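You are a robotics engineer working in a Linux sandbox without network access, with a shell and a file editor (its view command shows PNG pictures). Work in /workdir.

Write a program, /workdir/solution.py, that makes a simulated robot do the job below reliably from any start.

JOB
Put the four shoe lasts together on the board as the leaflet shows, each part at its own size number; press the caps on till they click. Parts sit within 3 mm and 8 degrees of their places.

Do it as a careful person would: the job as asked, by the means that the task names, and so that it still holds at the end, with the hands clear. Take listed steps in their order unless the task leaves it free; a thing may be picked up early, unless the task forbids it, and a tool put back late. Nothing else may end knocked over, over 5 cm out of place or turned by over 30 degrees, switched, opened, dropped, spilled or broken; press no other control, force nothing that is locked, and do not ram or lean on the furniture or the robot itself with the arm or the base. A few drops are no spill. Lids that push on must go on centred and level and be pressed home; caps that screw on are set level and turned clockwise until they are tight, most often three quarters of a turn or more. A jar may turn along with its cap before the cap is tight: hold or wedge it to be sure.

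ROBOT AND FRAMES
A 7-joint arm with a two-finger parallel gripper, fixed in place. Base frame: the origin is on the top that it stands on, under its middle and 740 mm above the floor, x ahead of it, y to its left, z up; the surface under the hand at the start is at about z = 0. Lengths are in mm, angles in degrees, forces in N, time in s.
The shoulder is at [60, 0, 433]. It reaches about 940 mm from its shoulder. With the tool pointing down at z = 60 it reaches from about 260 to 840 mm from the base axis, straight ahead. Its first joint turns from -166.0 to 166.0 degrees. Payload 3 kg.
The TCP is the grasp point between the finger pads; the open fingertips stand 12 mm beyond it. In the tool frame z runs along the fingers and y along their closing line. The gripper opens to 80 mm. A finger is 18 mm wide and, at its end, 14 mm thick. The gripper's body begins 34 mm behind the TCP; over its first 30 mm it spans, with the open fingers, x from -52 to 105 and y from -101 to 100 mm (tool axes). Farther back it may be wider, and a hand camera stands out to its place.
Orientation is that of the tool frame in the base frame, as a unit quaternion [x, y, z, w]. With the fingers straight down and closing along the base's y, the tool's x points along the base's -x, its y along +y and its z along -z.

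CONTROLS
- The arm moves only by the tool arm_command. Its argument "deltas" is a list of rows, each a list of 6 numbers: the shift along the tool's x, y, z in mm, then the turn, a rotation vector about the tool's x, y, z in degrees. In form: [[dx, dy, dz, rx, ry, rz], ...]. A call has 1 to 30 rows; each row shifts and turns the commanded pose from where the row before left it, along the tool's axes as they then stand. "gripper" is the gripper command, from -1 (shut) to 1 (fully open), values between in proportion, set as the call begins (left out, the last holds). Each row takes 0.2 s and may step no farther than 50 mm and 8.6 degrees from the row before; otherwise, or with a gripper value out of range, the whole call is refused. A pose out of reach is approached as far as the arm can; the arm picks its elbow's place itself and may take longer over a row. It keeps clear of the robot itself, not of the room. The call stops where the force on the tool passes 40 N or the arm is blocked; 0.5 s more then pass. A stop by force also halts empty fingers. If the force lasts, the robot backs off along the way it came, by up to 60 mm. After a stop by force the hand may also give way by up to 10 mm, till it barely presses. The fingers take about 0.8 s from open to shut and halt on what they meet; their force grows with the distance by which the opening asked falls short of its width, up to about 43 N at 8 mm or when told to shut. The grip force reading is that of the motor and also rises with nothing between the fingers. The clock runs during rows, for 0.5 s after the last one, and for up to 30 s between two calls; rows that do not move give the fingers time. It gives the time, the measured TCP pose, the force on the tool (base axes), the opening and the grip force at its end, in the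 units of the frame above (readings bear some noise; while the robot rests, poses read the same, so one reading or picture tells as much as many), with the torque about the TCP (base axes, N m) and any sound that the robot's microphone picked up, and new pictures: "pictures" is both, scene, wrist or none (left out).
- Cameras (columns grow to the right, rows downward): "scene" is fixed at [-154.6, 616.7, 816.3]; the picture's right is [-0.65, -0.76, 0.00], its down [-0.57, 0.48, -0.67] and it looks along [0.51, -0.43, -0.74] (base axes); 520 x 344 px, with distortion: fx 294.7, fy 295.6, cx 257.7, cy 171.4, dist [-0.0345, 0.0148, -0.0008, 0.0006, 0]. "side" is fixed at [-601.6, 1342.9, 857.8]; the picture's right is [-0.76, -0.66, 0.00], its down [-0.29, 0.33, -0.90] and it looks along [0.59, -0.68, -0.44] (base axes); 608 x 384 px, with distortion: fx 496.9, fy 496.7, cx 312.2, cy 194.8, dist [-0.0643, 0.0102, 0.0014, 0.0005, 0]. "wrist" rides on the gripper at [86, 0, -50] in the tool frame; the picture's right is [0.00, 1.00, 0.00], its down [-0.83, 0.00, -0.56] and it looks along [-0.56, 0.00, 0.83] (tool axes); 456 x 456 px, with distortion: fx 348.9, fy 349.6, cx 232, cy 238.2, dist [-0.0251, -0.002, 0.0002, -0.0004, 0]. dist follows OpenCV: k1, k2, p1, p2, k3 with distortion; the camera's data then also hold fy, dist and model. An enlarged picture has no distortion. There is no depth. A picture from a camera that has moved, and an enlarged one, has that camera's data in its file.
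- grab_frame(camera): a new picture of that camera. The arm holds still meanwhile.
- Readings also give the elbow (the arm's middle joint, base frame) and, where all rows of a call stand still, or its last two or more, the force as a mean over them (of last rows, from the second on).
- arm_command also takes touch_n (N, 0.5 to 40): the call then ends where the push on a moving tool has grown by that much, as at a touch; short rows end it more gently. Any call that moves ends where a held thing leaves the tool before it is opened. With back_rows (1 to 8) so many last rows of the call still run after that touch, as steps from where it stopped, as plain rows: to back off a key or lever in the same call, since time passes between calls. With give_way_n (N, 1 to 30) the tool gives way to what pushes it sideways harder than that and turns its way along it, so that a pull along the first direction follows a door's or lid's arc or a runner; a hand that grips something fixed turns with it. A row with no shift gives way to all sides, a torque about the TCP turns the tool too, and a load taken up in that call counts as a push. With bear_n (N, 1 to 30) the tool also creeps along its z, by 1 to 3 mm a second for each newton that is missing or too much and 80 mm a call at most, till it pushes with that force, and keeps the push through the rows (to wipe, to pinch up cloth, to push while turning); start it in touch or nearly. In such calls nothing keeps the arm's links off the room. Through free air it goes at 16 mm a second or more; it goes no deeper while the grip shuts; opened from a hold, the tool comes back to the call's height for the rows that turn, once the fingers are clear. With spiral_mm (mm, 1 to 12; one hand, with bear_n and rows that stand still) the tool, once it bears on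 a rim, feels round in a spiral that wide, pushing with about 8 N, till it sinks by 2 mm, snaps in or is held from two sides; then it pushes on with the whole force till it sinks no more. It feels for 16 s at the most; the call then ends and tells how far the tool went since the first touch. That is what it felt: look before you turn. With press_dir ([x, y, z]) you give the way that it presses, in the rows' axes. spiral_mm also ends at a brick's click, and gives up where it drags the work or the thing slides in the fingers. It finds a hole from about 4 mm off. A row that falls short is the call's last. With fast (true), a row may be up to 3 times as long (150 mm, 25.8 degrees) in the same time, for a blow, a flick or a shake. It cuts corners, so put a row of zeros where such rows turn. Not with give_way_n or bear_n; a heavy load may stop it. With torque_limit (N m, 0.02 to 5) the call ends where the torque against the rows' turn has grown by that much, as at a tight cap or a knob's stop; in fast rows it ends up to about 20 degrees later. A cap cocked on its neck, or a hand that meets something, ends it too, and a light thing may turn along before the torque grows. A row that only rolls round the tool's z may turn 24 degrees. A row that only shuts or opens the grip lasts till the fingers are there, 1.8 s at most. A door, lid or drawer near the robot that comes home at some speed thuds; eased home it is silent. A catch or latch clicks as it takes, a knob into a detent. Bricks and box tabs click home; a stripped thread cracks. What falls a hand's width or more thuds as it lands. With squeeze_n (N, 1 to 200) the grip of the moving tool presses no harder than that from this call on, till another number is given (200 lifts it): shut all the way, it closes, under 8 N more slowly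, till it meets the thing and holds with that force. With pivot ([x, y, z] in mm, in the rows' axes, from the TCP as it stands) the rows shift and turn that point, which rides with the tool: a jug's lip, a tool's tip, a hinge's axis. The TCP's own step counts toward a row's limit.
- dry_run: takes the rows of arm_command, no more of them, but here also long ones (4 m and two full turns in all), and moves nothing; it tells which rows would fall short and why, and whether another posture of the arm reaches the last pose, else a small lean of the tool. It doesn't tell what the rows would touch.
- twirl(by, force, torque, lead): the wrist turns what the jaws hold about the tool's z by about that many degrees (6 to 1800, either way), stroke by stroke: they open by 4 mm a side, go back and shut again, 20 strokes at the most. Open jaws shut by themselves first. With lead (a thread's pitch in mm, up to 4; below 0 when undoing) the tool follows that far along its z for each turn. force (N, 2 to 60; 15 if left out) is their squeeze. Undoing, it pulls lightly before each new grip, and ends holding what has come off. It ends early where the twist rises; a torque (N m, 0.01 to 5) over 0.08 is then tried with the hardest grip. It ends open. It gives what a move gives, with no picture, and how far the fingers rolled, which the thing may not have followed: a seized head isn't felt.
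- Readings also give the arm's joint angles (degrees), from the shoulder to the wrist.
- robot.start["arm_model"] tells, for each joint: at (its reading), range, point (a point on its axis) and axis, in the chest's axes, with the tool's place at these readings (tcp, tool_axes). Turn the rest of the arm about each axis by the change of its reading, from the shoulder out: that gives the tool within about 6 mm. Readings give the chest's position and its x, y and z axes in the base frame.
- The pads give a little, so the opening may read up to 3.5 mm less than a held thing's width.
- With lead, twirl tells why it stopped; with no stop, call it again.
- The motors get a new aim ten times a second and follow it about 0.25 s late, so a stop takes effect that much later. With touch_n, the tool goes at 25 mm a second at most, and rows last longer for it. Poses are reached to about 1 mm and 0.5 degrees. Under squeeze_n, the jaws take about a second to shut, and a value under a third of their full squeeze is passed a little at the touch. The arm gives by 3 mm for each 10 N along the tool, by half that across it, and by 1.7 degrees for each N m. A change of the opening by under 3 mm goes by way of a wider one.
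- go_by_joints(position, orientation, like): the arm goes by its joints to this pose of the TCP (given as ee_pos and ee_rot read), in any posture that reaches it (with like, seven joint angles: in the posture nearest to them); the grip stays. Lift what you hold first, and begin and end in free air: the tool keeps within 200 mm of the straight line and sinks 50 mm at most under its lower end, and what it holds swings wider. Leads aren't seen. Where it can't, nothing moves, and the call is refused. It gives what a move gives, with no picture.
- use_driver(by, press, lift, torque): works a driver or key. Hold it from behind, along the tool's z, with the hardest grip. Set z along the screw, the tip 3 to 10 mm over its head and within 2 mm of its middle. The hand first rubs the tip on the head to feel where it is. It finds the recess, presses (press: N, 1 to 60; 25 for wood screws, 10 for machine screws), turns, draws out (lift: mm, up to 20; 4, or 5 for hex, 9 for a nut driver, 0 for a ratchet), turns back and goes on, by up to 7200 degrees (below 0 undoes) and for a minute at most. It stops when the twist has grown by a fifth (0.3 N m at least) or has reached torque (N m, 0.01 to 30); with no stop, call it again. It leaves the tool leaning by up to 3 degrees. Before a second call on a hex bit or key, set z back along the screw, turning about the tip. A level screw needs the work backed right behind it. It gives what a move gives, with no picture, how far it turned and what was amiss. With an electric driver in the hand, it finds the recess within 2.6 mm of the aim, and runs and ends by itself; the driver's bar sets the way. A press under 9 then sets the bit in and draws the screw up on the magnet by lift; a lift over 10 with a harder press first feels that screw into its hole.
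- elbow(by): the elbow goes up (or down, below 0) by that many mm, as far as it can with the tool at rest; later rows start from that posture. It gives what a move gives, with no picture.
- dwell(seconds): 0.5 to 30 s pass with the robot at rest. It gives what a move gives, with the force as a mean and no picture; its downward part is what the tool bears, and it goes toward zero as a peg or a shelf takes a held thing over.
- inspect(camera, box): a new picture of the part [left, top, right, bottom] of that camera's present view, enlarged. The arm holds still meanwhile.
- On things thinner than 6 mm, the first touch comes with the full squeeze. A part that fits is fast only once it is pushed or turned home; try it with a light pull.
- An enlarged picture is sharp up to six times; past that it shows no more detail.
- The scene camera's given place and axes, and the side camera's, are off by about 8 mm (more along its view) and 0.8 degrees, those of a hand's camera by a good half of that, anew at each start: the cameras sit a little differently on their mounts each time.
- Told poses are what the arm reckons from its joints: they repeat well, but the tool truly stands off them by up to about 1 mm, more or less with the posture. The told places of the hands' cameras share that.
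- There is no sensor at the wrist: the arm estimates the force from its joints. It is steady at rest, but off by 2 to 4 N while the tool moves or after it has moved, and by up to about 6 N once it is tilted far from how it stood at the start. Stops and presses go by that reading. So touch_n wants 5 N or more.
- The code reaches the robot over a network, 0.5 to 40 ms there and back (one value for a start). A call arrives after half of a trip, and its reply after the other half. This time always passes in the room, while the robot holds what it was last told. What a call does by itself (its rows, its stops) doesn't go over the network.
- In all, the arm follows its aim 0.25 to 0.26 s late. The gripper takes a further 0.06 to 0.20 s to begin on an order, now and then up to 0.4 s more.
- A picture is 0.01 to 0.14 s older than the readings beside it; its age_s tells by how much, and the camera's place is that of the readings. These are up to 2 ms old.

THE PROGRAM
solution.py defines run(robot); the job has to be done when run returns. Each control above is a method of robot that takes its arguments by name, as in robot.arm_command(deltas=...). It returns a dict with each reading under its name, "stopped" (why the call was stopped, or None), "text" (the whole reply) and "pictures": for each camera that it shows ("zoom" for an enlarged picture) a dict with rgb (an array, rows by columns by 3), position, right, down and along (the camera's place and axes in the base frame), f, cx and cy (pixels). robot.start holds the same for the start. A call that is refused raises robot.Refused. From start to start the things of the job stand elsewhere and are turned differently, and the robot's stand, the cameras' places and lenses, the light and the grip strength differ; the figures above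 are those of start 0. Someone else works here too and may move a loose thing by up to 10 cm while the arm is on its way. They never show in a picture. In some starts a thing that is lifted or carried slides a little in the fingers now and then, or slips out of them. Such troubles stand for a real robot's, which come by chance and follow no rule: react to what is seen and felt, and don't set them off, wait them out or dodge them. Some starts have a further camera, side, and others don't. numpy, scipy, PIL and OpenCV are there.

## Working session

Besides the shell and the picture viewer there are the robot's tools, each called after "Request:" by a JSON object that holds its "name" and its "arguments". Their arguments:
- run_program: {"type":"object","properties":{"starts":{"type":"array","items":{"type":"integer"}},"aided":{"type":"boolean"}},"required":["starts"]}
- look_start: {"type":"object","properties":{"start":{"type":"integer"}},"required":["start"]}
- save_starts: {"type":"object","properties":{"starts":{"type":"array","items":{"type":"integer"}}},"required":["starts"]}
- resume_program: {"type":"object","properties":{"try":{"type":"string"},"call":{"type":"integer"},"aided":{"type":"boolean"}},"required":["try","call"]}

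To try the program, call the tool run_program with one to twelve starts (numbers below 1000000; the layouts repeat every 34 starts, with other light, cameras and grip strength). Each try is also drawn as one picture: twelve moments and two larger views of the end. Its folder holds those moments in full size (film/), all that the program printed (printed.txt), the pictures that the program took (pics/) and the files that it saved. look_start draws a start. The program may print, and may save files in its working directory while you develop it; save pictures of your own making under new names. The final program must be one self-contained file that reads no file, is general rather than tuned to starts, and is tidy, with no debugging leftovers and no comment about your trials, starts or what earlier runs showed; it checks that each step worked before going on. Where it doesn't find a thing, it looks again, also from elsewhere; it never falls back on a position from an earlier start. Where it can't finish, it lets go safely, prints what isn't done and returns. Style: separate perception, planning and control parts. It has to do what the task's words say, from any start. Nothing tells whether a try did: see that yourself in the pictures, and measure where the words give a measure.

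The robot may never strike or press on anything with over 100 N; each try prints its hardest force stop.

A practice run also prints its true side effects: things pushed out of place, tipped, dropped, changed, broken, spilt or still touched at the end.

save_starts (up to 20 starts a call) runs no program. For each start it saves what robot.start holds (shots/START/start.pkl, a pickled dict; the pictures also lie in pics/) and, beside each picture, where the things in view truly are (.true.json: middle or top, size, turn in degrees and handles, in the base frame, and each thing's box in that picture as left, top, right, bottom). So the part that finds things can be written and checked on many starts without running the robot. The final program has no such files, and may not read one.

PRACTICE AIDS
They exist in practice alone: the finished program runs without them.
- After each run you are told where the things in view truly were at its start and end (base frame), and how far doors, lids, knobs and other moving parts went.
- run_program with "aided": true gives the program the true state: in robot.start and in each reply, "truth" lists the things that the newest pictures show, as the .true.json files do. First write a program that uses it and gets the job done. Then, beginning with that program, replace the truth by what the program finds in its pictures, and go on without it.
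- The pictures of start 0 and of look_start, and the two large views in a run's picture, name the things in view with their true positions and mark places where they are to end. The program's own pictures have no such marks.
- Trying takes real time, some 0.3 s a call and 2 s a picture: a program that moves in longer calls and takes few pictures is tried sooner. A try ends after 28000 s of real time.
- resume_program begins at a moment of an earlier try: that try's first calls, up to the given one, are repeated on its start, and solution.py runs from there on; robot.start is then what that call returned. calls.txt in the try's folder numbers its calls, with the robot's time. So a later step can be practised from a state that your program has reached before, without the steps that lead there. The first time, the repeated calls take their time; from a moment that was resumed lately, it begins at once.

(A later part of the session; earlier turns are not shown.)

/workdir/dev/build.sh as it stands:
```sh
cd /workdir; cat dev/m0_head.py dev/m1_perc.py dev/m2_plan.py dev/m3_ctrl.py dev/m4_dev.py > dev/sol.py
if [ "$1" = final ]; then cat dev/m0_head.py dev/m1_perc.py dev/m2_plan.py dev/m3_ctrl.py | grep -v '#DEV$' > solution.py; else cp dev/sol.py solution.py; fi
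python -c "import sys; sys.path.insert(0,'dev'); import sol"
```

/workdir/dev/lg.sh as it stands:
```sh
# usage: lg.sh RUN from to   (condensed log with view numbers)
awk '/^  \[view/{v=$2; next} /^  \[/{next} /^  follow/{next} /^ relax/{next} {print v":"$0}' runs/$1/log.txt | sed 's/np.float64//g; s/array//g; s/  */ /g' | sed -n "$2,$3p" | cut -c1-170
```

Request:
{"name": "run_program", "arguments": {"starts": [216,217,218,219,220,221,222,223,224,225,226]}}

```text
start 216: the program ran to its end; ended at 510 s after 437 calls; force stops 0; side effects: none; picture: runs/031_start216/film.png
truly, at the start (base frame, mm): heel block middle [241.0, -464.0, 30.0], turned -99.0 degrees; last forepart middle [541.0, 407.0, 25.0], turned -154.0 degrees; heel block middle [196.0, 334.0, 32.0], turned -103.0 degrees; last forepart middle [311.0, -315.0, 27.0], turned -136.0 degrees; heel block middle [101.0, -288.0, 33.0], turned 90.0 degrees; last forepart middle [260.0, 460.0, 28.0], turned -175.0 degrees; heel block middle [66.0, 423.0, 35.0], turned 147.0 degrees; last forepart middle [371.0, -143.0, 30.0], turned -84.0 degrees; size cap middle [-13.0, 462.0, 6.0], turned -120.0 degrees; size cap middle [486.0, -226.0, 6.0], turned -4.0 degrees; size cap middle [159.0, -143.0, 6.0], turned 117.0 degrees; size cap middle [409.0, 282.0, 6.0], turned 38.0 degrees; leaflet middle [551.0, 50.0, 133.0], turned -89.0 degrees
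truly, at the end (base frame, mm): heel block middle [338.0, 218.0, 44.0], turned -90.0 degrees; last forepart middle [272.0, 219.0, 39.0], turned -90.0 degrees; heel block middle [341.0, 126.0, 46.0], turned -90.0 degrees; last forepart middle [268.0, 128.0, 41.0], turned -90.0 degrees; heel block middle [344.0, 34.0, 47.0], turned -90.0 degrees; last forepart middle [264.0, 35.0, 42.0], turned -90.0 degrees; heel block middle [346.0, -58.0, 49.0], turned -90.0 degrees; last forepart middle [260.0, -57.0, 44.0], turned -90.0 degrees; size cap middle [343.0, 218.0, 75.0], turned -109.0 degrees; size cap middle [347.0, 126.0, 78.0], turned -46.0 degrees; size cap middle [350.0, 34.0, 81.0], turned -155.0 degrees; size cap middle [353.0, -58.0, 84.0], turned -172.0 degrees; leaflet middle [551.0, 50.0, 133.0], turned -89.0 degrees
forepart 23: it is not between the fingers
All four lasts are together.

start 217: the program ran to its end; ended at 629 s after 532 calls; force stops 0; side effects: none; picture: runs/031_start217/film.png
truly, at the start (base frame, mm): heel block middle [239.0, -340.0, 30.0], turned -21.0 degrees; last forepart middle [620.0, 320.0, 25.0], turned -83.0 degrees; heel block middle [256.0, 503.0, 32.0], turned 51.0 degrees; last forepart middle [461.0, -368.0, 27.0], turned 93.0 degrees; heel block middle [255.0, -466.0, 33.0], turned -71.0 degrees; last forepart middle [87.0, 415.0, 28.0], turned 129.0 degrees; heel block middle [187.0, 268.0, 35.0], turned 34.0 degrees; last forepart middle [322.0, -258.0, 30.0], turned -88.0 degrees; size cap middle [510.0, 335.0, 6.0], turned -20.0 degrees; size cap middle [327.0, -331.0, 6.0], turned -54.0 degrees; size cap middle [372.0, -328.0, 6.0], turned -82.0 degrees; size cap middle [449.0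, 408.0, 6.0], turned 43.0 degrees; leaflet middle [578.0, 1.0, 133.0], turned -87.0 degrees
truly, at the end (base frame, mm): heel block middle [388.0, 168.0, 44.0], turned -90.0 degrees; last forepart middle [322.0, 169.0, 39.0], turned -89.0 degrees; heel block middle [390.0, 76.0, 46.0], turned -90.0 degrees; last forepart middle [319.0, 77.0, 41.0], turned -91.0 degrees; heel block middle [393.0, -16.0, 47.0], turned -89.0 degrees; last forepart middle [315.0, -15.0, 42.0], turned -90.0 degrees; heel block middle [396.0, -108.0, 49.0], turned -90.0 degrees; last forepart middle [310.0, -107.0, 44.0], turned -89.0 degrees; size cap middle [393.0, 168.0, 75.0], turned -110.0 degrees; size cap middle [396.0, 76.0, 78.0], turned -15.0 degrees; size cap middle [400.0, -16.0, 81.0], turned 47.0 degrees; size cap middle [403.0, -108.0, 84.0], turned 35.0 degrees; leaflet middle [578.0, 1.0, 133.0], turned -87.0 degrees
heel 25: it is no longer where it was
heel 25: the arm stopped: stopped in row 5: the held thing left the tool; the commanded pose is now the measured one
forepart 25: the arm stopped: stopped in row 5: the held thing left the tool; the commanded pose is now the measured one
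forepart 21: the arm stopped: stopped in row 5: the held thing left the tool; the commanded pose is now the measured one
All four lasts are together.

start 218: the program ran to its end; ended at 402 s after 358 calls; force stops 0; side effects: none; picture: runs/031_start218/film.png
truly, at the start (base frame, mm): heel block middle [294.0, -295.0, 30.0], turned -69.0 degrees; last forepart middle [357.0, 317.0, 25.0], turned 26.0 degrees; heel block middle [413.0, 448.0, 32.0], turned 42.0 degrees; last forepart middle [433.0, -300.0, 27.0], turned -5.0 degrees; heel block middle [341.0, -414.0, 33.0], turned 168.0 degrees; last forepart middle [241.0, 294.0, 28.0], turned -2.0 degrees; heel block middle [164.0, 476.0, 35.0], turned -117.0 degrees; last forepart middle [540.0, -449.0, 30.0], turned 162.0 degrees; size cap middle [314.0, 400.0, 6.0], turned 13.0 degrees; size cap middle [32.0, -327.0, 6.0], turned 106.0 degrees; size cap middle [179.0, -465.0, 6.0], turned 95.0 degrees; size cap middle [491.0, 237.0, 6.0], turned 165.0 degrees; leaflet middle [598.0, -18.0, 133.0], turned -90.0 degrees
truly, at the end (base frame, mm): heel block middle [388.0, 118.0, 44.0], turned -91.0 degrees; last forepart middle [322.0, 120.0, 39.0], turned -90.0 degrees; heel block middle [390.0, 26.0, 46.0], turned -90.0 degrees; last forepart middle [318.0, 27.0, 41.0], turned -90.0 degrees; heel block middle [393.0, -66.0, 47.0], turned -90.0 degrees; last forepart middle [314.0, -65.0, 42.0], turned -89.0 degrees; heel block middle [396.0, -158.0, 49.0], turned -90.0 degrees; last forepart middle [310.0, -157.0, 44.0], turned -90.0 degrees; size cap middle [393.0, 118.0, 75.0], turned -118.0 degrees; size cap middle [396.0, 26.0, 78.0], turned -135.0 degrees; size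 cap middle [400.0, -66.0, 81.0], turned 35.0 degrees; size cap middle [403.0, -158.0, 84.0], turned -175.0 degrees; leaflet middle [598.0, -18.0, 133.0], turned -90.0 degrees
heel 25: it is not between the fingers
All four lasts are together.

start 219: the program ran to its end; ended at 464 s after 395 calls; force stops 0; side effects: none; picture: runs/031_start219/film.png
truly, at the start (base frame, mm): heel block middle [195.0, -246.0, 30.0], turned -175.0 degrees; last forepart middle [255.0, 297.0, 25.0], turned 162.0 degrees; heel block middle [405.0, 310.0, 32.0], turned 162.0 degrees; last forepart middle [449.0, -311.0, 27.0], turned -81.0 degrees; heel block middle [337.0, -473.0, 33.0], turned 104.0 degrees; last forepart middle [494.0, 449.0, 28.0], turned -46.0 degrees; heel block middle [261.0, 477.0, 35.0], turned 131.0 degrees; last forepart middle [405.0, -223.0, 30.0], turned -88.0 degrees; size cap middle [155.0, 224.0, 6.0], turned -42.0 degrees; size cap middle [275.0, -312.0, 6.0], turned 148.0 degrees; size cap middle [312.0, -207.0, 6.0], turned 3.0 degrees; size cap middle [178.0, 309.0, 6.0], turned -115.0 degrees; leaflet middle [598.0, 15.0, 133.0], turned -91.0 degrees
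truly, at the end (base frame, mm): heel block middle [388.0, 168.0, 44.0], turned -91.0 degrees; last forepart middle [321.0, 170.0, 39.0], turned -90.0 degrees; heel block middle [391.0, 76.0, 46.0], turned -90.0 degrees; last forepart middle [318.0, 76.0, 41.0], turned -89.0 degrees; heel block middle [394.0, -16.0, 47.0], turned -90.0 degrees; last forepart middle [314.0, -15.0, 42.0], turned -89.0 degrees; heel block middle [396.0, -108.0, 49.0], turned -90.0 degrees; last forepart middle [310.0, -107.0, 44.0], turned -90.0 degrees; size cap middle [394.0, 168.0, 75.0], turned -167.0 degrees; size cap middle [397.0, 76.0, 78.0], turned 17.0 degrees; size cap middle [400.0, -16.0, 81.0], turned -87.0 degrees; size cap middle [403.0, -108.0, 84.0], turned -135.0 degrees; leaflet middle [598.0, 15.0, 133.0], turned -91.0 degrees
All four lasts are together.

start 220: the program ran to its end; ended at 527 s after 427 calls; force stops 0; side effects: none; picture: runs/031_start220/film.png
truly, at the start (base frame, mm): heel block middle [176.0, -348.0, 30.0], turned -106.0 degrees; last forepart middle [154.0, 407.0, 25.0], turned 73.0 degrees; heel block middle [352.0, 366.0, 32.0], turned -129.0 degrees; last forepart middle [64.0, -304.0, 27.0], turned -52.0 degrees; heel block middle [510.0, -419.0, 33.0], turned 76.0 degrees; last forepart middle [275.0, 505.0, 28.0], turned -92.0 degrees; heel block middle [466.0, 383.0, 35.0], turned -105.0 degrees; last forepart middle [310.0, -319.0, 30.0], turned -63.0 degrees; size cap middle [177.0, 280.0, 6.0], turned -14.0 degrees; size cap middle [302.0, -207.0, 6.0], turned -37.0 degrees; size cap middle [423.0, -259.0, 6.0], turned 122.0 degrees; size cap middle [333.0, 267.0, 6.0], turned 139.0 degrees
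truly, at the end (base frame, mm): heel block middle [338.0, 168.0, 44.0], turned -90.0 degrees; last forepart middle [273.0, 169.0, 39.0], turned -90.0 degrees; heel block middle [341.0, 76.0, 46.0], turned -90.0 degrees; last forepart middle [268.0, 78.0, 41.0], turned -91.0 degrees; heel block middle [343.0, -16.0, 47.0], turned -90.0 degrees; last forepart middle [264.0, -14.0, 42.0], turned -91.0 degrees; heel block middle [346.0, -108.0, 49.0], turned -90.0 degrees; last forepart middle [260.0, -107.0, 44.0], turned -90.0 degrees; size cap middle [344.0, 168.0, 75.0], turned 124.0 degrees; size cap middle [347.0, 76.0, 78.0], turned 14.0 degrees; size cap middle [350.0, -16.0, 81.0], turned 173.0 degrees; size cap middle [353.0, -108.0, 84.0], turned 79.0 degrees; leaflet middle [544.0, 17.0, 133.0], turned -91.0 degrees
heel 21: the arm stopped: stopped in row 2: the force on the tool changed by as much as was asked; the commanded pose now lies on the row's line, as far along as the tool got
heel 27: the arm stopped: stopped in row 2: the held thing left the tool; the commanded pose is now the measured one
All four lasts are together.

start 221: the program ran to its end; ended at 837 s after 656 calls; force stops 0; side effects: none; picture: runs/031_start221/film.png
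truly, at the start (base frame, mm): heel block middle [138.0, -425.0, 30.0], turned 80.0 degrees; last forepart middle [410.0, 182.0, 25.0], turned -50.0 degrees; heel block middle [199.0, 224.0, 32.0], turned 143.0 degrees; last forepart middle [416.0, -465.0, 27.0], turned -164.0 degrees; heel block middle [518.0, -397.0, 33.0], turned 145.0 degrees; last forepart middle [411.0, 315.0, 28.0], turned -166.0 degrees; heel block middle [228.0, 351.0, 35.0], turned -12.0 degrees; last forepart middle [305.0, -361.0, 30.0], turned 168.0 degrees; size cap middle [169.0, 151.0, 6.0], turned -140.0 degrees; size cap middle [317.0, -599.0, 6.0], turned -32.0 degrees; size cap middle [197.0, -364.0, 6.0], turned 94.0 degrees; size cap middle [284.0, 233.0, 6.0], turned -103.0 degrees; leaflet middle [573.0, -101.0, 133.0], turned -93.0 degrees
truly, at the end (base frame, mm): heel block middle [388.0, 68.0, 44.0], turned -90.0 degrees; last forepart middle [321.0, 69.0, 39.0], turned -91.0 degrees; heel block middle [390.0, -24.0, 46.0], turned -91.0 degrees; last forepart middle [318.0, -22.0, 41.0], turned -90.0 degrees; heel block middle [393.0, -116.0, 47.0], turned -90.0 degrees; last forepart middle [314.0, -115.0, 42.0], turned -90.0 degrees; heel block middle [396.0, -208.0, 49.0], turned -90.0 degrees; last forepart middle [310.0, -207.0, 44.0], turned -90.0 degrees; size cap middle [393.0, 68.0, 75.0], turned -141.0 degrees; size cap middle [396.0, -24.0, 78.0], turned -44.0 degrees; size cap middle [400.0, -116.0, 81.0], turned 3.0 degrees; size cap middle [403.0, -208.0, 84.0], turned 68.0 degrees; leaflet middle [573.0, -101.0, 133.0], turned -93.0 degrees
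forepart 25: the arm stopped: stopped in row 5: the held thing left the tool; the commanded pose is now the measured one
forepart 27: the arm stopped: stopped in row 10: the held thing left the tool; the commanded pose is now the measured one
forepart 25: the arm stopped: stopped in row 5: the held thing left the tool; the commanded pose is now the measured one
cap 21: the arm stopped: stopped in row 5: the held thing left the tool; the commanded pose is now the measured one
cap 21: the arm stopped: stopped in row 8: the held thing left the tool; the commanded pose is now the measured one
All four lasts are together.

start 222: the program ran to its end; ended at 524 s after 421 calls; force stops 0; side effects: none; picture: runs/031_start222/film.png
truly, at the start (base frame, mm): heel block middle [300.0, -593.0, 30.0], turned 98.0 degrees; last forepart middle [342.0, 276.0, 25.0], turned 26.0 degrees; heel block middle [220.0, 237.0, 32.0], turned 20.0 degrees; last forepart middle [196.0, -339.0, 27.0], turned 69.0 degrees; heel block middle [406.0, -348.0, 33.0], turned -68.0 degrees; last forepart middle [614.0, 253.0, 28.0], turned 78.0 degrees; heel block middle [216.0, 386.0, 35.0], turned 157.0 degrees; last forepart middle [472.0, -446.0, 30.0], turned 111.0 degrees; size cap middle [156.0, 74.0, 6.0], turned -70.0 degrees; size cap middle [299.0, -331.0, 6.0], turned -124.0 degrees; size cap middle [62.0, -359.0, 6.0], turned 58.0 degrees; size cap middle [498.0, 298.0, 6.0], turned -159.0 degrees; leaflet middle [577.0, -95.0, 133.0], turned -89.0 degrees
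truly, at the end (base frame, mm): heel block middle [389.0, 68.0, 44.0], turned -91.0 degrees; last forepart middle [322.0, 69.0, 39.0], turned -90.0 degrees; heel block middle [391.0, -24.0, 46.0], turned -90.0 degrees; last forepart middle [319.0, -23.0, 41.0], turned -90.0 degrees; heel block middle [394.0, -116.0, 47.0], turned -90.0 degrees; last forepart middle [313.0, -115.0, 42.0], turned -90.0 degrees; heel block middle [396.0, -208.0, 49.0], turned -90.0 degrees; last forepart middle [311.0, -207.0, 44.0], turned -90.0 degrees; size cap middle [394.0, 68.0, 75.0], turned -3.0 degrees; size cap middle [397.0, -24.0, 78.0], turned -2.0 degrees; size cap middle [400.0, -116.0, 81.0], turned 8.0 degrees; size cap middle [403.0, -208.0, 84.0], turned 31.0 degrees; leaflet middle [577.0, -95.0, 133.0], turned -89.0 degrees
All four lasts are together.

start 223: the program ran to its end; ended at 471 s after 404 calls; force stops 0; side effects: none; picture: runs/031_start223/film.png
truly, at the start (base frame, mm): heel block middle [240.0, -183.0, 30.0], turned 147.0 degrees; last forepart middle [498.0, 552.0, 25.0], turned -112.0 degrees; heel block middle [63.0, 451.0, 32.0], turned 160.0 degrees; last forepart middle [380.0, -205.0, 27.0], turned -122.0 degrees; heel block middle [284.0, -390.0, 33.0], turned -18.0 degrees; last forepart middle [384.0, 435.0, 28.0], turned -20.0 degrees; heel block middle [171.0, 354.0, 35.0], turned 97.0 degrees; last forepart middle [481.0, -357.0, 30.0], turned 161.0 degrees; size cap middle [251.0, 417.0, 6.0], turned -2.0 degrees; size cap middle [168.0, -297.0, 6.0], turned -171.0 degrees; size cap middle [300.0, -120.0, 6.0], turned -152.0 degrees; size cap middle [519.0, 404.0, 6.0], turned 82.0 degrees
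truly, at the end (base frame, mm): heel block middle [389.0, 268.0, 44.0], turned -89.0 degrees; last forepart middle [322.0, 269.0, 39.0], turned -90.0 degrees; heel block middle [391.0, 176.0, 46.0], turned -90.0 degrees; last forepart middle [317.0, 177.0, 41.0], turned -90.0 degrees; heel block middle [393.0, 84.0, 47.0], turned -89.0 degrees; last forepart middle [314.0, 84.0, 42.0], turned -90.0 degrees; heel block middle [396.0, -8.0, 49.0], turned -90.0 degrees; last forepart middle [310.0, -7.0, 44.0], turned -90.0 degrees; size cap middle [394.0, 268.0, 75.0], turned -61.0 degrees; size cap middle [397.0, 176.0, 78.0], turned 67.0 degrees; size cap middle [400.0, 84.0, 81.0], turned -172.0 degrees; size cap middle [403.0, -8.0, 84.0], turned 22.0 degrees; leaflet middle [603.0, 45.0, 133.0], turned -90.0 degrees
heel 21: it is not between the fingers
All four lasts are together.

start 224: the program ran to its end; ended at 494 s after 421 calls; force stops 0; side effects: none; picture: runs/031_start224/film.png
truly, at the start (base frame, mm): heel block middle [344.0, -240.0, 30.0], turned -110.0 degrees; last forepart middle [591.0, 594.0, 25.0], turned 88.0 degrees; heel block middle [216.0, 651.0, 32.0], turned -112.0 degrees; last forepart middle [493.0, -260.0, 27.0], turned 53.0 degrees; heel block middle [180.0, -245.0, 33.0], turned -171.0 degrees; last forepart middle [598.0, 411.0, 28.0], turned -74.0 degrees; heel block middle [179.0, 527.0, 35.0], turned -118.0 degrees; last forepart middle [411.0, -124.0, 30.0], turned -111.0 degrees; size cap middle [281.0, 443.0, 6.0], turned -121.0 degrees; size cap middle [345.0, -306.0, 6.0], turned -164.0 degrees; size cap middle [417.0, 466.0, 6.0], turned -166.0 degrees
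truly, at the end (base frame, mm): heel block middle [388.0, 268.0, 44.0], turned -91.0 degrees; last forepart middle [322.0, 270.0, 39.0], turned -90.0 degrees; heel block middle [390.0, 176.0, 46.0], turned -90.0 degrees; last forepart middle [318.0, 177.0, 41.0], turned -90.0 degrees; heel block middle [393.0, 84.0, 47.0], turned -91.0 degrees; last forepart middle [314.0, 87.0, 42.0], turned -90.0 degrees; heel block middle [396.0, -8.0, 49.0], turned -90.0 degrees; last forepart middle [310.0, -8.0, 44.0], turned -90.0 degrees; size cap middle [393.0, 268.0, 75.0], turned 108.0 degrees; size cap middle [396.0, 176.0, 78.0], turned 136.0 degrees; size cap middle [400.0, 84.0, 81.0], turned 124.0 degrees; size cap middle [403.0, -8.0, 84.0], turned -36.0 degrees; leaflet middle [591.0, 130.0, 133.0], turned -90.0 degrees
forepart 25: the arm stopped: stopped in row 4: the held thing left the tool; the commanded pose is now the measured one
forepart 25: something is in the way
All four lasts are together.

start 225: the program ran to its end; ended at 444 s after 383 calls; force stops 0; side effects: none; picture: runs/031_start225/film.png
truly, at the start (base frame, mm): heel block middle [480.0, -341.0, 30.0], turned 156.0 degrees; last forepart middle [323.0, 322.0, 25.0], turned 167.0 degrees; heel block middle [507.0, 302.0, 32.0], turned -124.0 degrees; last forepart middle [186.0, -422.0, 27.0], turned -53.0 degrees; heel block middle [270.0, -316.0, 33.0], turned -127.0 degrees; last forepart middle [277.0, 500.0, 28.0], turned 10.0 degrees; heel block middle [168.0, 291.0, 35.0], turned 45.0 degrees; last forepart middle [389.0, -248.0, 30.0], turned 169.0 degrees; size cap middle [419.0, 458.0, 6.0], turned 40.0 degrees; size cap middle [306.0, -224.0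, 6.0], turned -160.0 degrees; size cap middle [393.0, -517.0, 6.0], turned 169.0 degrees; size cap middle [359.0, 435.0, 6.0], turned 77.0 degrees; leaflet middle [589.0, 25.0, 133.0], turned -91.0 degrees
truly, at the end (base frame, mm): heel block middle [388.0, 168.0, 44.0], turned -90.0 degrees; last forepart middle [321.0, 169.0, 39.0], turned -90.0 degrees; heel block middle [391.0, 76.0, 46.0], turned -90.0 degrees; last forepart middle [318.0, 78.0, 41.0], turned -90.0 degrees; heel block middle [393.0, -16.0, 47.0], turned -90.0 degrees; last forepart middle [314.0, -14.0, 42.0], turned -90.0 degrees; heel block middle [396.0, -108.0, 49.0], turned -90.0 degrees; last forepart middle [309.0, -107.0, 44.0], turned -90.0 degrees; size cap middle [394.0, 168.0, 75.0], turned -20.0 degrees; size cap middle [397.0, 76.0, 78.0], turned 179.0 degrees; size cap middle [399.0, -16.0, 81.0], turned -61.0 degrees; size cap middle [403.0, -108.0, 84.0], turned -152.0 degrees; leaflet middle [589.0, 25.0, 133.0], turned -91.0 degrees
heel 25: the arm stopped: stopped in row 7: the held thing left the tool; the commanded pose is now the measured one
All four lasts are together.

start 226: the program ran to its end; ended at 435 s after 386 calls; force stops 0; side effects: none; picture: runs/031_start226/film.png
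truly, at the start (base frame, mm): heel block middle [205.0, -243.0, 30.0], turned 45.0 degrees; last forepart middle [293.0, 314.0, 25.0], turned 159.0 degrees; heel block middle [440.0, 425.0, 32.0], turned -29.0 degrees; last forepart middle [621.0, -317.0, 27.0], turned 22.0 degrees; heel block middle [440.0, -489.0, 33.0], turned -4.0 degrees; last forepart middle [208.0, 507.0, 28.0], turned 159.0 degrees; heel block middle [104.0, 405.0, 35.0], turned 50.0 degrees; last forepart middle [378.0, -230.0, 30.0], turned -89.0 degrees; size cap middle [177.0, 250.0, 6.0], turned 37.0 degrees; size cap middle [527.0, -219.0, 6.0], turned -71.0 degrees; size cap middle [521.0, -259.0, 6.0], turned 174.0 degrees; size cap middle [531.0, 506.0, 6.0], turned -56.0 degrees; leaflet middle [568.0, 61.0, 133.0], turned -88.0 degrees
truly, at the end (base frame, mm): heel block middle [388.0, 168.0, 44.0], turned -90.0 degrees; last forepart middle [323.0, 168.0, 39.0], turned -90.0 degrees; heel block middle [390.0, 76.0, 46.0], turned -90.0 degrees; last forepart middle [318.0, 77.0, 41.0], turned -90.0 degrees; heel block middle [393.0, -16.0, 47.0], turned -90.0 degrees; last forepart middle [314.0, -15.0, 42.0], turned -90.0 degrees; heel block middle [396.0, -108.0, 49.0], turned -91.0 degrees; last forepart middle [310.0, -106.0, 44.0], turned -90.0 degrees; size cap middle [394.0, 168.0, 75.0], turned -154.0 degrees; size cap middle [396.0, 76.0, 78.0], turned -152.0 degrees; size cap middle [400.0, -16.0, 81.0], turned 74.0 degrees; size cap middle [403.0, -108.0, 84.0], turned 143.0 degrees; leaflet middle [568.0, 61.0, 133.0], turned -88.0 degrees
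forepart 23: something is in the way
All four lasts are together.
```

```bash
cd /workdir && export OMP_NUM_THREADS=1 OPENBLAS_NUM_THREADS=1; sh dev/lg.sh 031_start220 1 40 | cut -c1-190; ls runs/030_start204/pics | head -20; cat dev/mont.py
```

```text
8: SWING [ 20.6 -3.5 -43.4 165.7 18.1 28.2 -149.2] [ 0.47 -0.77 -21.69 164.4 9.05 21.57 -139.35] [ 19.8 -0.7 -41.2 164.2 8.4 21.8 -138.8] None 80.00
9:mount [ 2.56 2.06 -5.84 0.12 0.35 -0.17] 2882 10 [311.4 28.96] -179.78
9:missing []
9:take heel 21 [ 151.64 -342.76 -0. ] tilt 0.00 cost 0.00 lean 0.00 t 55.40
10: hover [ 1. 0.44 0. -0. -0. 0.33] 0.97 0.80 [-47.1 18.1 -15.5 156.6 38.7 8.1 -84.6]
10: STOP [-68. 34. 6. 150. 48. -4. -96.] [175.3, -350.0, 56.7] [0.0, -0.9, 0.9] 56.90 stopped in row 2: the force on the tool changed by as much as was aske
10:TROUBLE heel 21: the arm stopped: stopped in row 2: the force on the tool changed by as much as was asked; the commanded pose now lies on the row's line, as far along 
11:take heel 23 [327.22 383.55 -0. ] tilt 0.00 cost 0.00 lean 0.00 t 67.20
12: hover [-0.28 -1.44 0. 0. -0. -0.48] 0.97 0.85 [ 76.2 24.8 -19.7 140.8 28.9 17.8 69.2]
13: at grasp [ 0.3 0.64 0. -0. -0. 0.33] 0.95 0.70
13: width 38.40 39.58 30.20
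14: in hand [-0.1 0.88 0.06 0.25 0.06 0.42] 0.81 0.31 38.40
15: in hand [ 0.13 0.62 0.26 -0.11 0.02 0.36] 0.97 0.46 38.40
15: board [-0.46 0. 0. 0. 0. 0.07] [ 0.9 29.8 22.1 164. 41.1 -15.6 -19.7]
15: STOP [ -1. 38. 22. 161. 38. -22. -19.] [340.2, 75.9, 47.6] [1.2, 0.9, 0.8] 38.40 stopped in row 2: the force on the tool changed by as much as was aske
16: in hand [ 0.16 0.01 0.3 -0.09 0.04 -0.02] 0.95 0.58 38.40
16: seated [ 0.43 0.74 0.31 -0.11 0.34 0.05] [1.2, 0.9, 0.8]
16: down [ 1.1 -0.68 -0.07 -0.29 0.36 0.01] [1.0, 1.1, -1.0]
17: confirm heel 23 True [-0.24 -0.43 -0. 0. 0. -0.13] 0.44
17:take heel 25 [ 546.4 -427.01 0. ] tilt 0.00 cost 0.00 lean 0.00 t 94.30
18: hover [-2.37 -0.05 0. -0. -0. -0.8 ] 0.88 0.90 [ -58.8 40.4 15.8 109.3 -18.6 33.2 -197.8]
19: at grasp [ 0. 0.92 0. -0. -0. -0.03] 0.93 0.68
19: width 39.90 41.48 29.90
20: in hand [-0.2 0.9 -0.09 0.26 0.13 0.43] 0.80 0.30 39.90
21: in hand [ 0.38 0.6 0.58 -0.17 -0.34 0.36] 0.96 0.46 39.90
21: board [-0.19 0.42 0. 0. 0. -0.01] [-15.2 28.5 18.5 166.7 31.6 -16.1 -28.8]
21: STOP [-19. 37. 21. 163. 34. -22. -34.] [342.9, -16.2, 50.1] [-0.2, 0.3, 2.5] 39.90 stopped in row 2: the force on the tool changed by as much as was aske
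22: in hand [ 0.08 0.05 0.2 -0.16 -0.11 0.01] 0.94 0.56 39.90
22: seated [-0.23 0.78 0.27 -0.05 0.06 0.02] [-0.2, 0.3, 2.5]
22: down [ 0.85 -1.14 -0.01 -0.19 0.13 0.14] [-0.2, -0.2, 1.7]
23: confirm heel 25 True [-0.51 -0.51 0. 0. -0. -0.18] 0.65
23:take heel 27 [432.06 392.33 -0. ] tilt 0.00 cost 0.00 lean 0.00 t 121.60
24: hover [-0.14 0.58 0. -0. -0. 0.35] 0.95 0.94 [ 60.1 31.9 -14.9 124.1 18.7 25.7 45.5]
25: at grasp [ 0.13 0.68 0. -0. -0. -0.27] 0.95 0.69
25: width 41.40 43.35 29.70
25: STOP [ 60. 30. -15. 126. 18. 26. 45.] [458.8, 376.7, 149.3] [-1.1, 1.6, 0.8] 0.00 stopped in row 2: the held thing left the tool; the commanded pose is 
25:TROUBLE heel 27: the arm stopped: stopped in row 2: the held thing left the tool; the commanded pose is now the measured one
27:search heel 27 [458.8 376.7 0. ] False [321.18 346.86 25. ]
30: identify heel 27 [0.4 0.96 0.38 0.36 0.37 0.37] 102.08 [353.9 320.65 28.23]
30:take heel 27 [353.9 320.65 28.23] tilt 102.08 cost 2.82 lean 50.23 t 157.60
000_scene.json
000_scene.png
000_side.json
000_side.png
000_wrist.json
000_wrist.png
003_wrist.json
003_wrist.png
006_wrist.json
006_wrist.png
008_wrist.json
008_wrist.png
010_wrist.json
010_wrist.png
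013_wrist.json
013_wrist.png
015_wrist.json
015_wrist.png
017_wrist.json
017_wrist.png
import sys, cv2, numpy as np
def mont(files,out,cols=3,size=None):
    ims=[cv2.imread(f) if isinstance(f,str) else f for f in files]
    h,w=ims[0].shape[:2]
    if size: w,h=size,int(size*h/w)
    ims=[cv2.resize(i,(w,h),interpolation=cv2.INTER_CUBIC if i.shape[1]<w else cv2.INTER_AREA) for i in ims]
    for f,i in zip(files,ims):
        if isinstance(f,str): cv2.putText(i,f.split('/')[-1][:-4],(3,14),0,0.5,(0,255,255),1)
    while len(ims)%cols: ims.append(np.zeros_like(ims[0]))
    cv2.imwrite(out,np.vstack([np.hstack(ims[i:i+cols]) for i in range(0,len(ims),cols)]))
if __name__=='__main__':
    mont(sys.argv[3:],sys.argv[1],int(sys.argv[2]))
```

```bash
cd /workdir && A=($(ls runs/030_start204/pics/*wrist.png)); B=($(ls runs/031_start220/pics/*wrist.png)); python dev/mont.py pics/b.png 3 ${A[@]:17:3} ${B[@]:10:3}; echo ${A[@]:17:3} ${B[@]:10:3}; grep -n "take heel 21" runs/031_start220/log.txt
```

```text
runs/030_start204/pics/065_wrist.png runs/030_start204/pics/070_wrist.png runs/030_start204/pics/073_wrist.png runs/031_start220/pics/036_wrist.png runs/031_start220/pics/042_wrist.png runs/031_start220/pics/048_wrist.png
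23:take heel 21 [ 151.64 -342.76   -0.  ] tilt 0.00 cost 0.00 lean 0.00 t 55.40
103:take heel 21 [ 104.93 -371.86   -0.  ] tilt 0.00 cost 0.70 lean 0.00 t 206.40
```

View /workdir/pics/b.png

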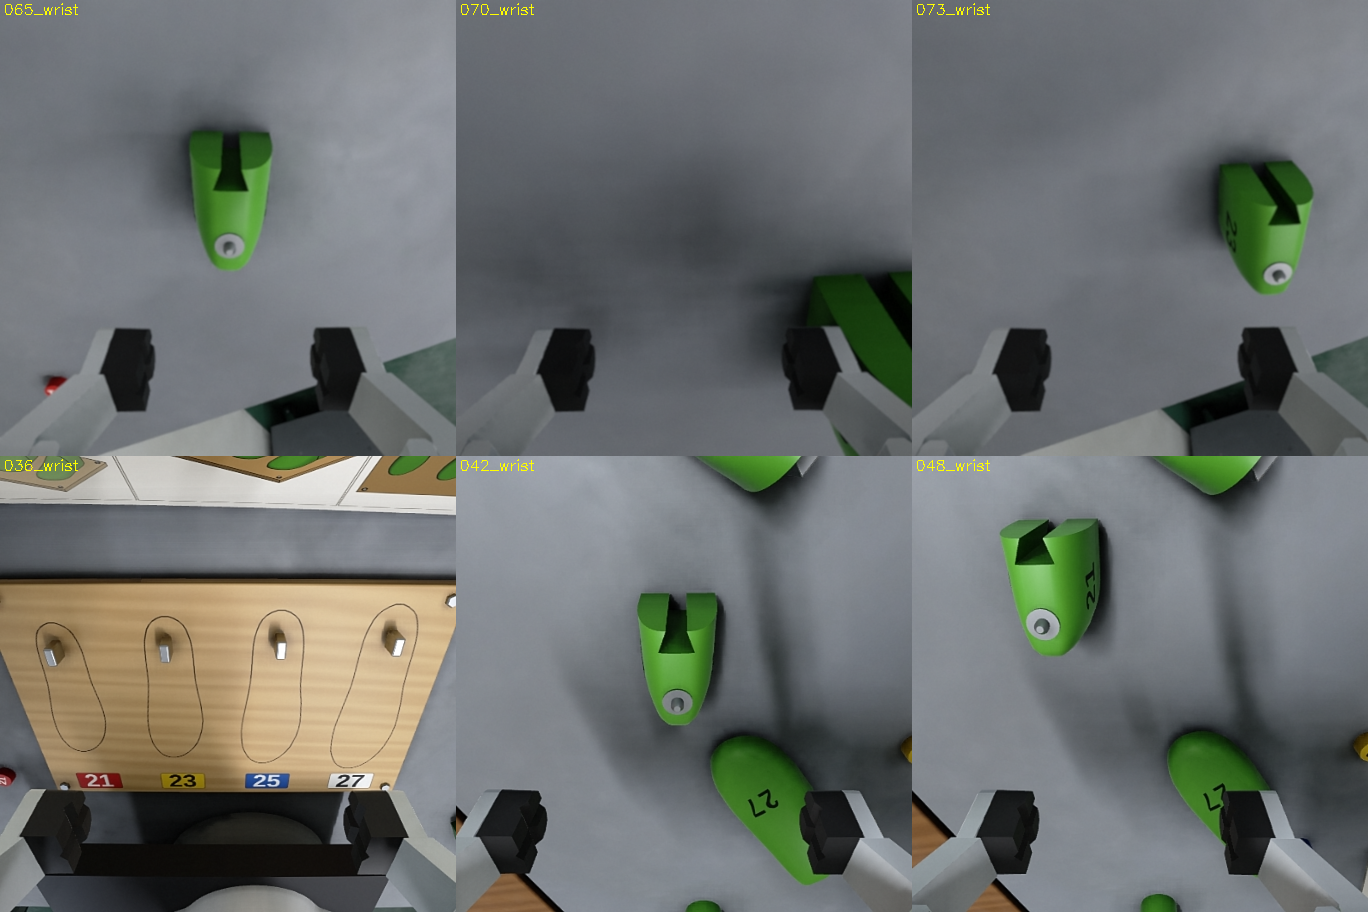

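```bash
cd /workdir && sh dev/build.sh final && cp solution.py dev/final_candidate.py && wc -l solution.py && sed -n '319,660p' solution.py
```

```text
2129 solution.py

# ======================================================================================================================
# Perception
#
# Everything is measured with the wrist camera, by laying the known shapes over its pictures.
# ======================================================================================================================

TOLD_MOUNT = pose((86.5, 0.0, -51.25), [[0, -0.8266, -0.5628], [1, 0, 0], [0, -0.5628, 0.8266]])
RESTING, FREE = np.array([30.0, 30.0, 1e-3, 1e-3, 1e-3, 30.0]), np.full(6, 30.0)


class View:
    """One picture of the wrist camera, with the fingers where they stood."""

    def __init__(self, picture, opening):
        self.raw = picture["rgb"].astype(np.float32)
        self.focal = np.array([picture["f"], picture.get("fy", picture["f"])])
        self.middle = np.array([picture["cx"], picture["cy"]]) - 0.5
        self.distortion = np.array(picture.get("dist", np.zeros(5)), float)
        axes = Rotation.from_matrix(np.transpose([picture["right"], picture["down"], picture["along"]]))
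        self.told = pose(picture["position"], axes.as_matrix())
        self.tool = self.told @ inverse(TOLD_MOUNT)
        self.opening, self.fingers = opening, [(self.tool, box) for box in finger_boxes(opening)]
        self.calibrate(np.zeros(6))
        self.balance(np.ones(3))

    def calibrate(self, mount_error):
        self.camera = stepped(self.told, mount_error)
        self.eye = self.camera[:3, 3]

    def balance(self, gains):
        self.rgb = self.raw * gains.astype(np.float32)
        self.green = greenness(cv2.GaussianBlur(self.rgb, (0, 0), 0.7)) > 0.5

    def _distort(self, flat):
        k1, k2, p1, p2, _ = self.distortion
        x, y = flat[..., 0], flat[..., 1]
        square = x * x + y * y
        radial = 1 + k1 * square + k2 * square ** 2
        return np.stack([x * radial + 2 * p1 * x * y + p2 * (square + 2 * x * x),
                         y * radial + 2 * p2 * x * y + p1 * (square + 2 * y * y)], axis=-1)

    def project(self, points):
        local = (points - self.eye) @ self.camera[:3, :3]
        flat = np.clip(local[..., :2] / np.maximum(local[..., 2:], 1e-3), -1.5, 1.5)
        return self.middle + self.focal * self._distort(flat)

    def rays(self, pixels):
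        flat = wanted = (pixels - self.middle) / self.focal
        for _ in range(4):
            flat = flat + wanted - self._distort(flat)
        return unit(np.concatenate([flat, np.ones_like(flat[..., :1])], axis=-1)) @ self.camera[:3, :3].T

    def on_level(self, pixels, height):
        rays = self.rays(pixels)
        return self.eye + rays * (height - self.eye[2]) / np.minimum(rays[..., 2:], -1e-3)

    def inside(self, pixels, border=3):
        return ((pixels >= border) & (pixels <= np.array(self.raw.shape[1::-1]) - 1 - border)).all(axis=-1)

    def sample(self, pixels, image=None):
        """Colours at a grid of pixel positions."""
        grid = pixels.astype(np.float32)
        return cv2.remap(self.rgb if image is None else image, grid[..., 0], grid[..., 1], cv2.INTER_LINEAR,
                         borderMode=cv2.BORDER_REPLICATE)

    def shows(self, points, blinds=()):
        """Which points are in the picture, with neither the robot nor one of these (pose, box) pairs in the way."""
        seen = self.inside(self.project(points))
        for frame, box in [*blinds, *self.fingers, (np.eye(4), STAND_BOX)]:
            start, ends = carry(inverse(frame), self.eye), carry(inverse(frame), points)
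            crossings = (box[:, None] + [[[-1.5]], [[1.5]]] - start) / (ends - start + 1e-9)
            seen &= crossings.min(axis=0).max(axis=1) > np.minimum(crossings.max(axis=0).min(axis=1), 1.0)
        return seen

    def cover(self, point_sets, grow=0):
        """Mask of the pixels within the convex hull of any of these sets of points."""
        mask = np.zeros(self.green.shape, np.uint8)
        for pixels in point_sets:
            cv2.fillConvexPoly(mask, cv2.convexHull(np.round(pixels * 8).astype(np.int32)), 1, shift=3)
        return (cv2.dilate(mask, np.ones((2 * grow + 1,) * 2)) if grow else mask) > 0

    def silhouette(self, shape, frame, grow=0):
        rings = self.project(carry(frame, np.concatenate([shape.rings[:-1:2], shape.rings[-1:]])))
        return self.cover(np.concatenate([rings[:-1], rings[1:]], axis=1), grow)

    def clutter(self, things):
        """Mask of the pixels at which these things are expected."""
        mask = np.zeros(self.green.shape, bool)
        for thing in things:
            if self.inside(self.project(carry(thing.pose, thing.shape.points))).any():
                mask |= self.silhouette(thing.shape, thing.pose, 3)
                mask |= self.box_mask([(thing.pose, box) for box in thing.shape.fittings], 2)
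        return mask

    def marked(self, pixels, mask):
        return self.sample(pixels[None], mask.astype(np.uint8))[0] > 0

    def box_mask(self, boxes, grow=0):
        """Mask of these (pose, box) pairs, as far as they lie in front of the camera."""
        grids = [carry(frame, box_points(box, 40)) for frame, box in boxes]
        grids = [grid[unit(grid - self.eye) @ self.camera[:3, 2] > 0.55] for grid in grids]
        return self.cover([self.project(grid) for grid in grids if len(grid)], grow)


# ---- Colours: each gives about 1 for its colour and 0 for others -----------------------------------------------------

def greenness(rgb):
    red, green, blue = np.moveaxis(rgb, -1, 0)
    return np.clip(np.minimum((green - red) / 0.35, (green - blue) / 0.7) / (green + 6), 0, 1)


def woodness(rgb):
    red, green, blue = np.moveaxis(rgb, -1, 0)
    return ((green > 0.7 * red) & (green < 0.92 * red) & (blue > 0.28 * red) & (blue < 0.75 * red)) * 1.0


def redness(rgb):
    red, green, blue = np.moveaxis(rgb, -1, 0)
    return np.clip((red - 1.5 * np.maximum(green, blue)) / (red + 10) / 0.4, 0, 1)


def yellowness(rgb):
    red, green, blue = np.moveaxis(rgb, -1, 0)
    strength = np.clip((np.minimum(red, green) - 1.8 * blue) / (green + 10) / 0.5, 0, 1)
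    return strength * ((green > 0.6 * red) & (green < 1.05 * red))


def blueness(rgb):
    red, green, blue = np.moveaxis(rgb, -1, 0)
    return np.clip((blue - np.maximum(1.2 * red, green)) / (blue + 10) / 0.4, 0, 1)


CAP_COLOUR = {21: redness, 23: yellowness, 25: blueness}


def grey_gains(views):
    """Gains of the three channels that turn the grey of the room neutral."""
    colours = np.vstack([view.raw[::4, ::4].reshape(-1, 3) for view in views])
    grey = (np.ptp(colours, axis=1) < 0.3 * colours.max(axis=1)) & (colours.min(axis=1) > 50)
    tint = np.median(colours[grey] / colours[grey].mean(axis=1, keepdims=True), axis=0)
    return 1 / tint


# ---- The board and the camera's mount --------------------------------------------------------------------------------

@lru_cache(maxsize=None)
def board_outlines():
    """Points and normals of the four outlines that are printed on the board."""
    points, normals = [], []
    along = (1 - np.cos(np.linspace(0.2, np.pi - 0.2, 60))) / 2
    for size in SIZES:
        x, half, middle, *_ = last_profile(size, along)
        for side in (-1, 1):
            line = np.c_[x, LANE_Y[size] + middle + side * half, 0 * x]
            points.append(line)
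            normals.append(unit(np.cross([0, 0, 1], np.gradient(line, axis=0))))
    return np.vstack(points), np.vstack(normals)


def board_pose(x, y, yaw):
    return shift(x, y, BOARD_TOP) @ turn(z=yaw)


def rough_board(views):
    """The patch of light wood that has the board's size, with the toes toward the robot; None if there is none."""
    step = 3.0
    axis = np.arange(-800, 800, step)
    ground = np.stack(np.broadcast_arrays(axis[None], axis[:, None], BOARD_TOP), axis=-1)
    votes = np.zeros(ground.shape[:2])
    for view in views:
        pixels = view.project(ground)
        seen = view.inside(pixels) & (view.sample(pixels, view.box_mask(view.fingers, 12).astype(np.uint8)) == 0)
        votes += seen * (woodness(view.sample(pixels)) - 0.4)
    wood = ndimage.binary_opening(ndimage.binary_fill_holes(ndimage.binary_closing(votes > 0)), iterations=5)
    best, least = None, 60.0
    for patch in cv2.findContours(wood.astype(np.uint8), cv2.RETR_EXTERNAL, cv2.CHAIN_APPROX_SIMPLE)[0]:
        middle, sides, angle = cv2.minAreaRect(patch)
        misfit = np.abs(np.sort(sides) * step - np.ptp(BOARD_BOX, axis=0)[:2]).sum()
        if misfit < least:
            middle = axis[0] + step * np.array(middle)
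            yaw = angle + 90 * (sides[0] > sides[1])
            yaw += 180 * (abs(wrapped(yaw - heading(-middle))) > 90)
            best, least = board_pose(*middle, yaw) @ shift(x=-BOARD_BOX[:, 0].mean()), misfit
    return best


def trace_outlines(view, board, reach, hidden=None):
    """Look for the printed lines within reach (mm) of their places: which points were found, and at which pixels."""
    points, normals = board_outlines()
    world = carry(board, points)
    pixels = view.project(world)
    across = view.project(world + normals @ board[:3, :3].T) - pixels
    scale = np.linalg.norm(across, axis=1, keepdims=True) + 1e-6
    flank = 8
    stride = np.maximum(0.25 / scale, 0.15)
    steps = np.arange(-1, 1.01, 1 / (np.ceil(reach / stride.min()) + flank)) * (np.ceil(reach / stride.min()) + flank)
    scan = pixels[:, None] + steps[:, None] * (stride * across)[:, None]
    colours = ndimage.gaussian_filter1d(view.sample(scan), 1.5, axis=1)
    light = colours[..., 0]
    before, middle, after = light[:, :-2 * flank], light[:, flank:-flank], light[:, 2 * flank:]
    wood = woodness(colours)
    depth = ((before + after) / 2 - middle - 0.3 * np.abs(before - after)) / (before + after + 1) * 2
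    depth *= wood[:, :-2 * flank] * wood[:, 2 * flank:] * (np.abs(steps[flank:-flank] * stride) <= reach)
    rows, peak = np.arange(len(points)), np.clip(depth.argmax(axis=1), 1, depth.shape[1] - 2)
    left, top, right = (depth[rows, peak + k] for k in (-1, 0, 1))
    found = (top > 0.05) & (left > 0) & (right > 0) & view.shows(world)
    if hidden is not None:
        found &= ~view.marked(pixels, hidden)
    offset = steps[peak + flank] + np.clip((right - left) / (2 * (2 * top - left - right) + 1e-9), -1, 1)
    return np.flatnonzero(found), (pixels + offset[:, None] * stride * across)[found]


def outline_errors(view, board, trace):
    points, normals = (array[trace[0]] for array in board_outlines())
    return ((carry(inverse(board), view.on_level(trace[1], BOARD_TOP)) - points) * normals).sum(axis=1)


def fit_board_and_mount(views, board, mount_error):
    """The board's pose and the error of the camera's mount that make all views agree, and how many points do."""
    values = np.r_[board[:2, 3], heading(board[:, 0]), mount_error]

    def errors(trial, traces, scale):
        for view in views:
            view.calibrate(trial[3:])
        found = [outline_errors(view, board_pose(*trial[:3]), trace) for view, trace in zip(views, traces)]
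        return np.r_[scale * np.arcsinh(np.concatenate(found) / scale), trial[3:] * [0.4, 0.4, 0.4, 6, 6, 6]]

    for reach in (12, 6, 3, 2):
        traces = [trace_outlines(view, board_pose(*values[:3]), reach) for view in views]
        values = least_squares(errors, values, args=(traces, reach / 4), max_nfev=12).x
        agreeing = int((np.abs(errors(values, traces, 1.0)) < 0.7).sum())
    return board_pose(*values[:3]), values[3:], agreeing


def board_in_view(view, board, hidden=None):
    """The board's pose as this one picture has it, which takes out the arm's small errors at that place."""
    start = np.r_[board[:2, 3], heading(board[:, 0])]
    values = start
    for reach in (3, 1.5):
        trace = trace_outlines(view, board_pose(*values), reach, hidden)
        values = least_squares(
            lambda trial: np.r_[outline_errors(view, board_pose(*trial), trace), (trial - start) * [0.4, 0.4, 3.0]],
            values, loss="soft_l1", f_scale=0.2, max_nfev=10).x
    return board_pose(*values)


# ---- The leaflet and the wall ----------------------------------------------------------------------------------------

def leaflet_points(across, up):
    """Points of the leaning sheet in the leaflet's frame (foot of the sheet, x toward the reader), from shares."""
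    return np.stack(np.broadcast_arrays(-LEAFLET_LEAN * up, LEAFLET_WIDTH * across, LEAFLET_HEIGHT * up), axis=-1)


def best_edge(views, frames, inner, outer, contrast, hidden=None):
    """The frame in which the colours at the inner and at the outer points have the most contrast."""
    frames, total = np.array(frames), np.zeros(len(frames))
    for view in views:
        pixels = [view.project(np.einsum("fij,pj->fpi", frames[:, :3, :3], points) + frames[:, None, :3, 3])
                  for points in (inner, outer)]
        seen = view.inside(pixels[0]) & view.inside(pixels[1])
        if hidden:
            mask = hidden(view).astype(np.uint8)
            seen &= view.sample(pixels[0], mask) + view.sample(pixels[1], mask) == 0
        total += (contrast(view.sample(pixels[0]) + 5, view.sample(pixels[1]) + 5) * seen).sum(axis=1)
    return frames[total.argmax()]


def frames_near(frame, *ranges):
    return [frame @ shift(x, y) @ turn(z=yaw) for x, y, yaw in itertools.product(*ranges)]


def find_leaflet(views, board):
    """The pose behind the board at which the sheet's edges part white paper from what lies around it."""
    spread, rise = np.linspace(-0.47, 0.47, 24), np.linspace(0.02, 0.6, 12)
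    inner, outer = (np.vstack([leaflet_points(spread, 0.015 * side), leaflet_points(0.5 - 0.01 * side, rise),
                               leaflet_points(0.01 * side - 0.5, rise)]) for side in (1, -1))
    frame = board @ shift(z=-BOARD_TOP)
    for ranges in ((range(-220, -94, 5), range(-150, 151, 6), range(-10, 11, 2)),
                   (range(-6, 7, 2), range(-8, 9, 2), np.arange(-2, 2.1, 0.5))):
        frame = best_edge(views, frames_near(frame, *ranges), inner, outer,
                          lambda paper, ground: np.clip(np.log(paper.min(axis=-1) / ground.min(axis=-1)), -0.4, 0.4))
    return frame


def leaflet_mask(view, leaflet):
    """Mask of the sheet, whose pictures look like the things."""
    sheet = carry(leaflet, leaflet_points(np.array([[-0.51], [0.51]]), np.linspace(0, 1.03, 9)).reshape(-1, 3))
    sheet = sheet[(sheet - view.eye) @ view.camera[:3, 2] > 20]
    return view.cover([view.project(sheet)] if len(sheet) else [])


def find_wall(views, leaflet):
    """The line behind the leaflet at which the table ends, as a pose with its x toward the room."""
    beside = np.outer(np.r_[-560:-229:15, 230:561:15], [0, 1, 0])
    frames = frames_near(leaflet, np.arange(-LEAFLET_DEPTH - 120, -LEAFLET_DEPTH + 8, 2), [0], np.arange(-7, 7.1, 0.5))
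    return best_edge(views, frames, beside + [3, 0, 0], beside - [3, 0, 0],
                     lambda table, wall: np.minimum(np.abs(np.log(table / wall)).max(axis=-1), 0.4),
                     lambda view: leaflet_mask(view, leaflet) | view.box_mask(view.fingers, 6) | view.green)


# ---- Parts and caps --------------------------------------------------------------------------------------------------

@dataclass
class Match:
    """A pose laid over pictures: the share of the visible outline that lies on an edge, and the share in sight."""
    pose: np.ndarray
    support: float = 0.0
    in_sight: float = 0.0


def scan_edges(view, pixels, normals, reach, colour):
    """Offsets (px) along the normals at which the colour ends (None: at which any changes); NaN if out of reach."""
    steps = np.arange(-np.ceil(reach) - 4, np.ceil(reach) + 4.1, 0.5)
    scan = pixels[:, None] + steps[:, None] * normals[:, None]
    colours = view.sample(scan)
    smooth = ndimage.uniform_filter1d(colours, 3, axis=1)
    if colour:
        fall = colour(smooth[:, 4:-12]) - colour(smooth[:, 12:-4])
    else:
        fall = np.tanh(np.linalg.norm(np.log((smooth[:, 5:-11] + 12) / (smooth[:, 11:-5] + 12)), axis=2) / 0.5)
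    fall *= view.inside(scan[:, 4:-12], 0) & view.inside(scan[:, 12:-4], 0)
    best = (fall * (1 - 0.3 * np.abs(steps[8:-8]) / reach)).argmax(axis=1)
    rows = np.arange(len(pixels))
    window = colours[rows[:, None], best[:, None] + np.arange(17)]
    within, beyond = window[:, :4].mean(axis=1, keepdims=True), window[:, -4:].mean(axis=1, keepdims=True)
    contrast = ((within - beyond) ** 2).sum(axis=2)
    mixture = ((window[:, 3:-3] - beyond) * (within - beyond)).sum(axis=2) / (contrast + 1e-6)
    offsets = steps[best + 8] + (np.clip(mixture, -0.2, 1.2).sum(axis=1) - 5.5) / 2
    return np.where((fall[rows, best] > 0.35) & (contrast[:, 0] > 8 ** 2), offsets, np.nan)


def measure_outline(view, thing, frame, reach, hidden, blinds):
    """Points and normals of the thing's visible outline, how far (mm) out of each the picture has it, and its share."""
    shape = thing.shape
    local, normals = shape.contour(carry(inverse(frame), view.eye))
    points, normals = carry(frame, local), normals @ frame[:3, :3].T
    pixels = view.project(points)
    outward = unit(view.project(points + 0.1 * normals) - pixels)
    kept = ~(view.marked(pixels + 2.5 * outward, view.silhouette(shape, frame)) & view.inside(pixels))
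    spaced = np.zeros(len(points), bool)
    spaced[np.unique(np.round(points / 1.5), axis=0, return_index=True)[1]] = True
```

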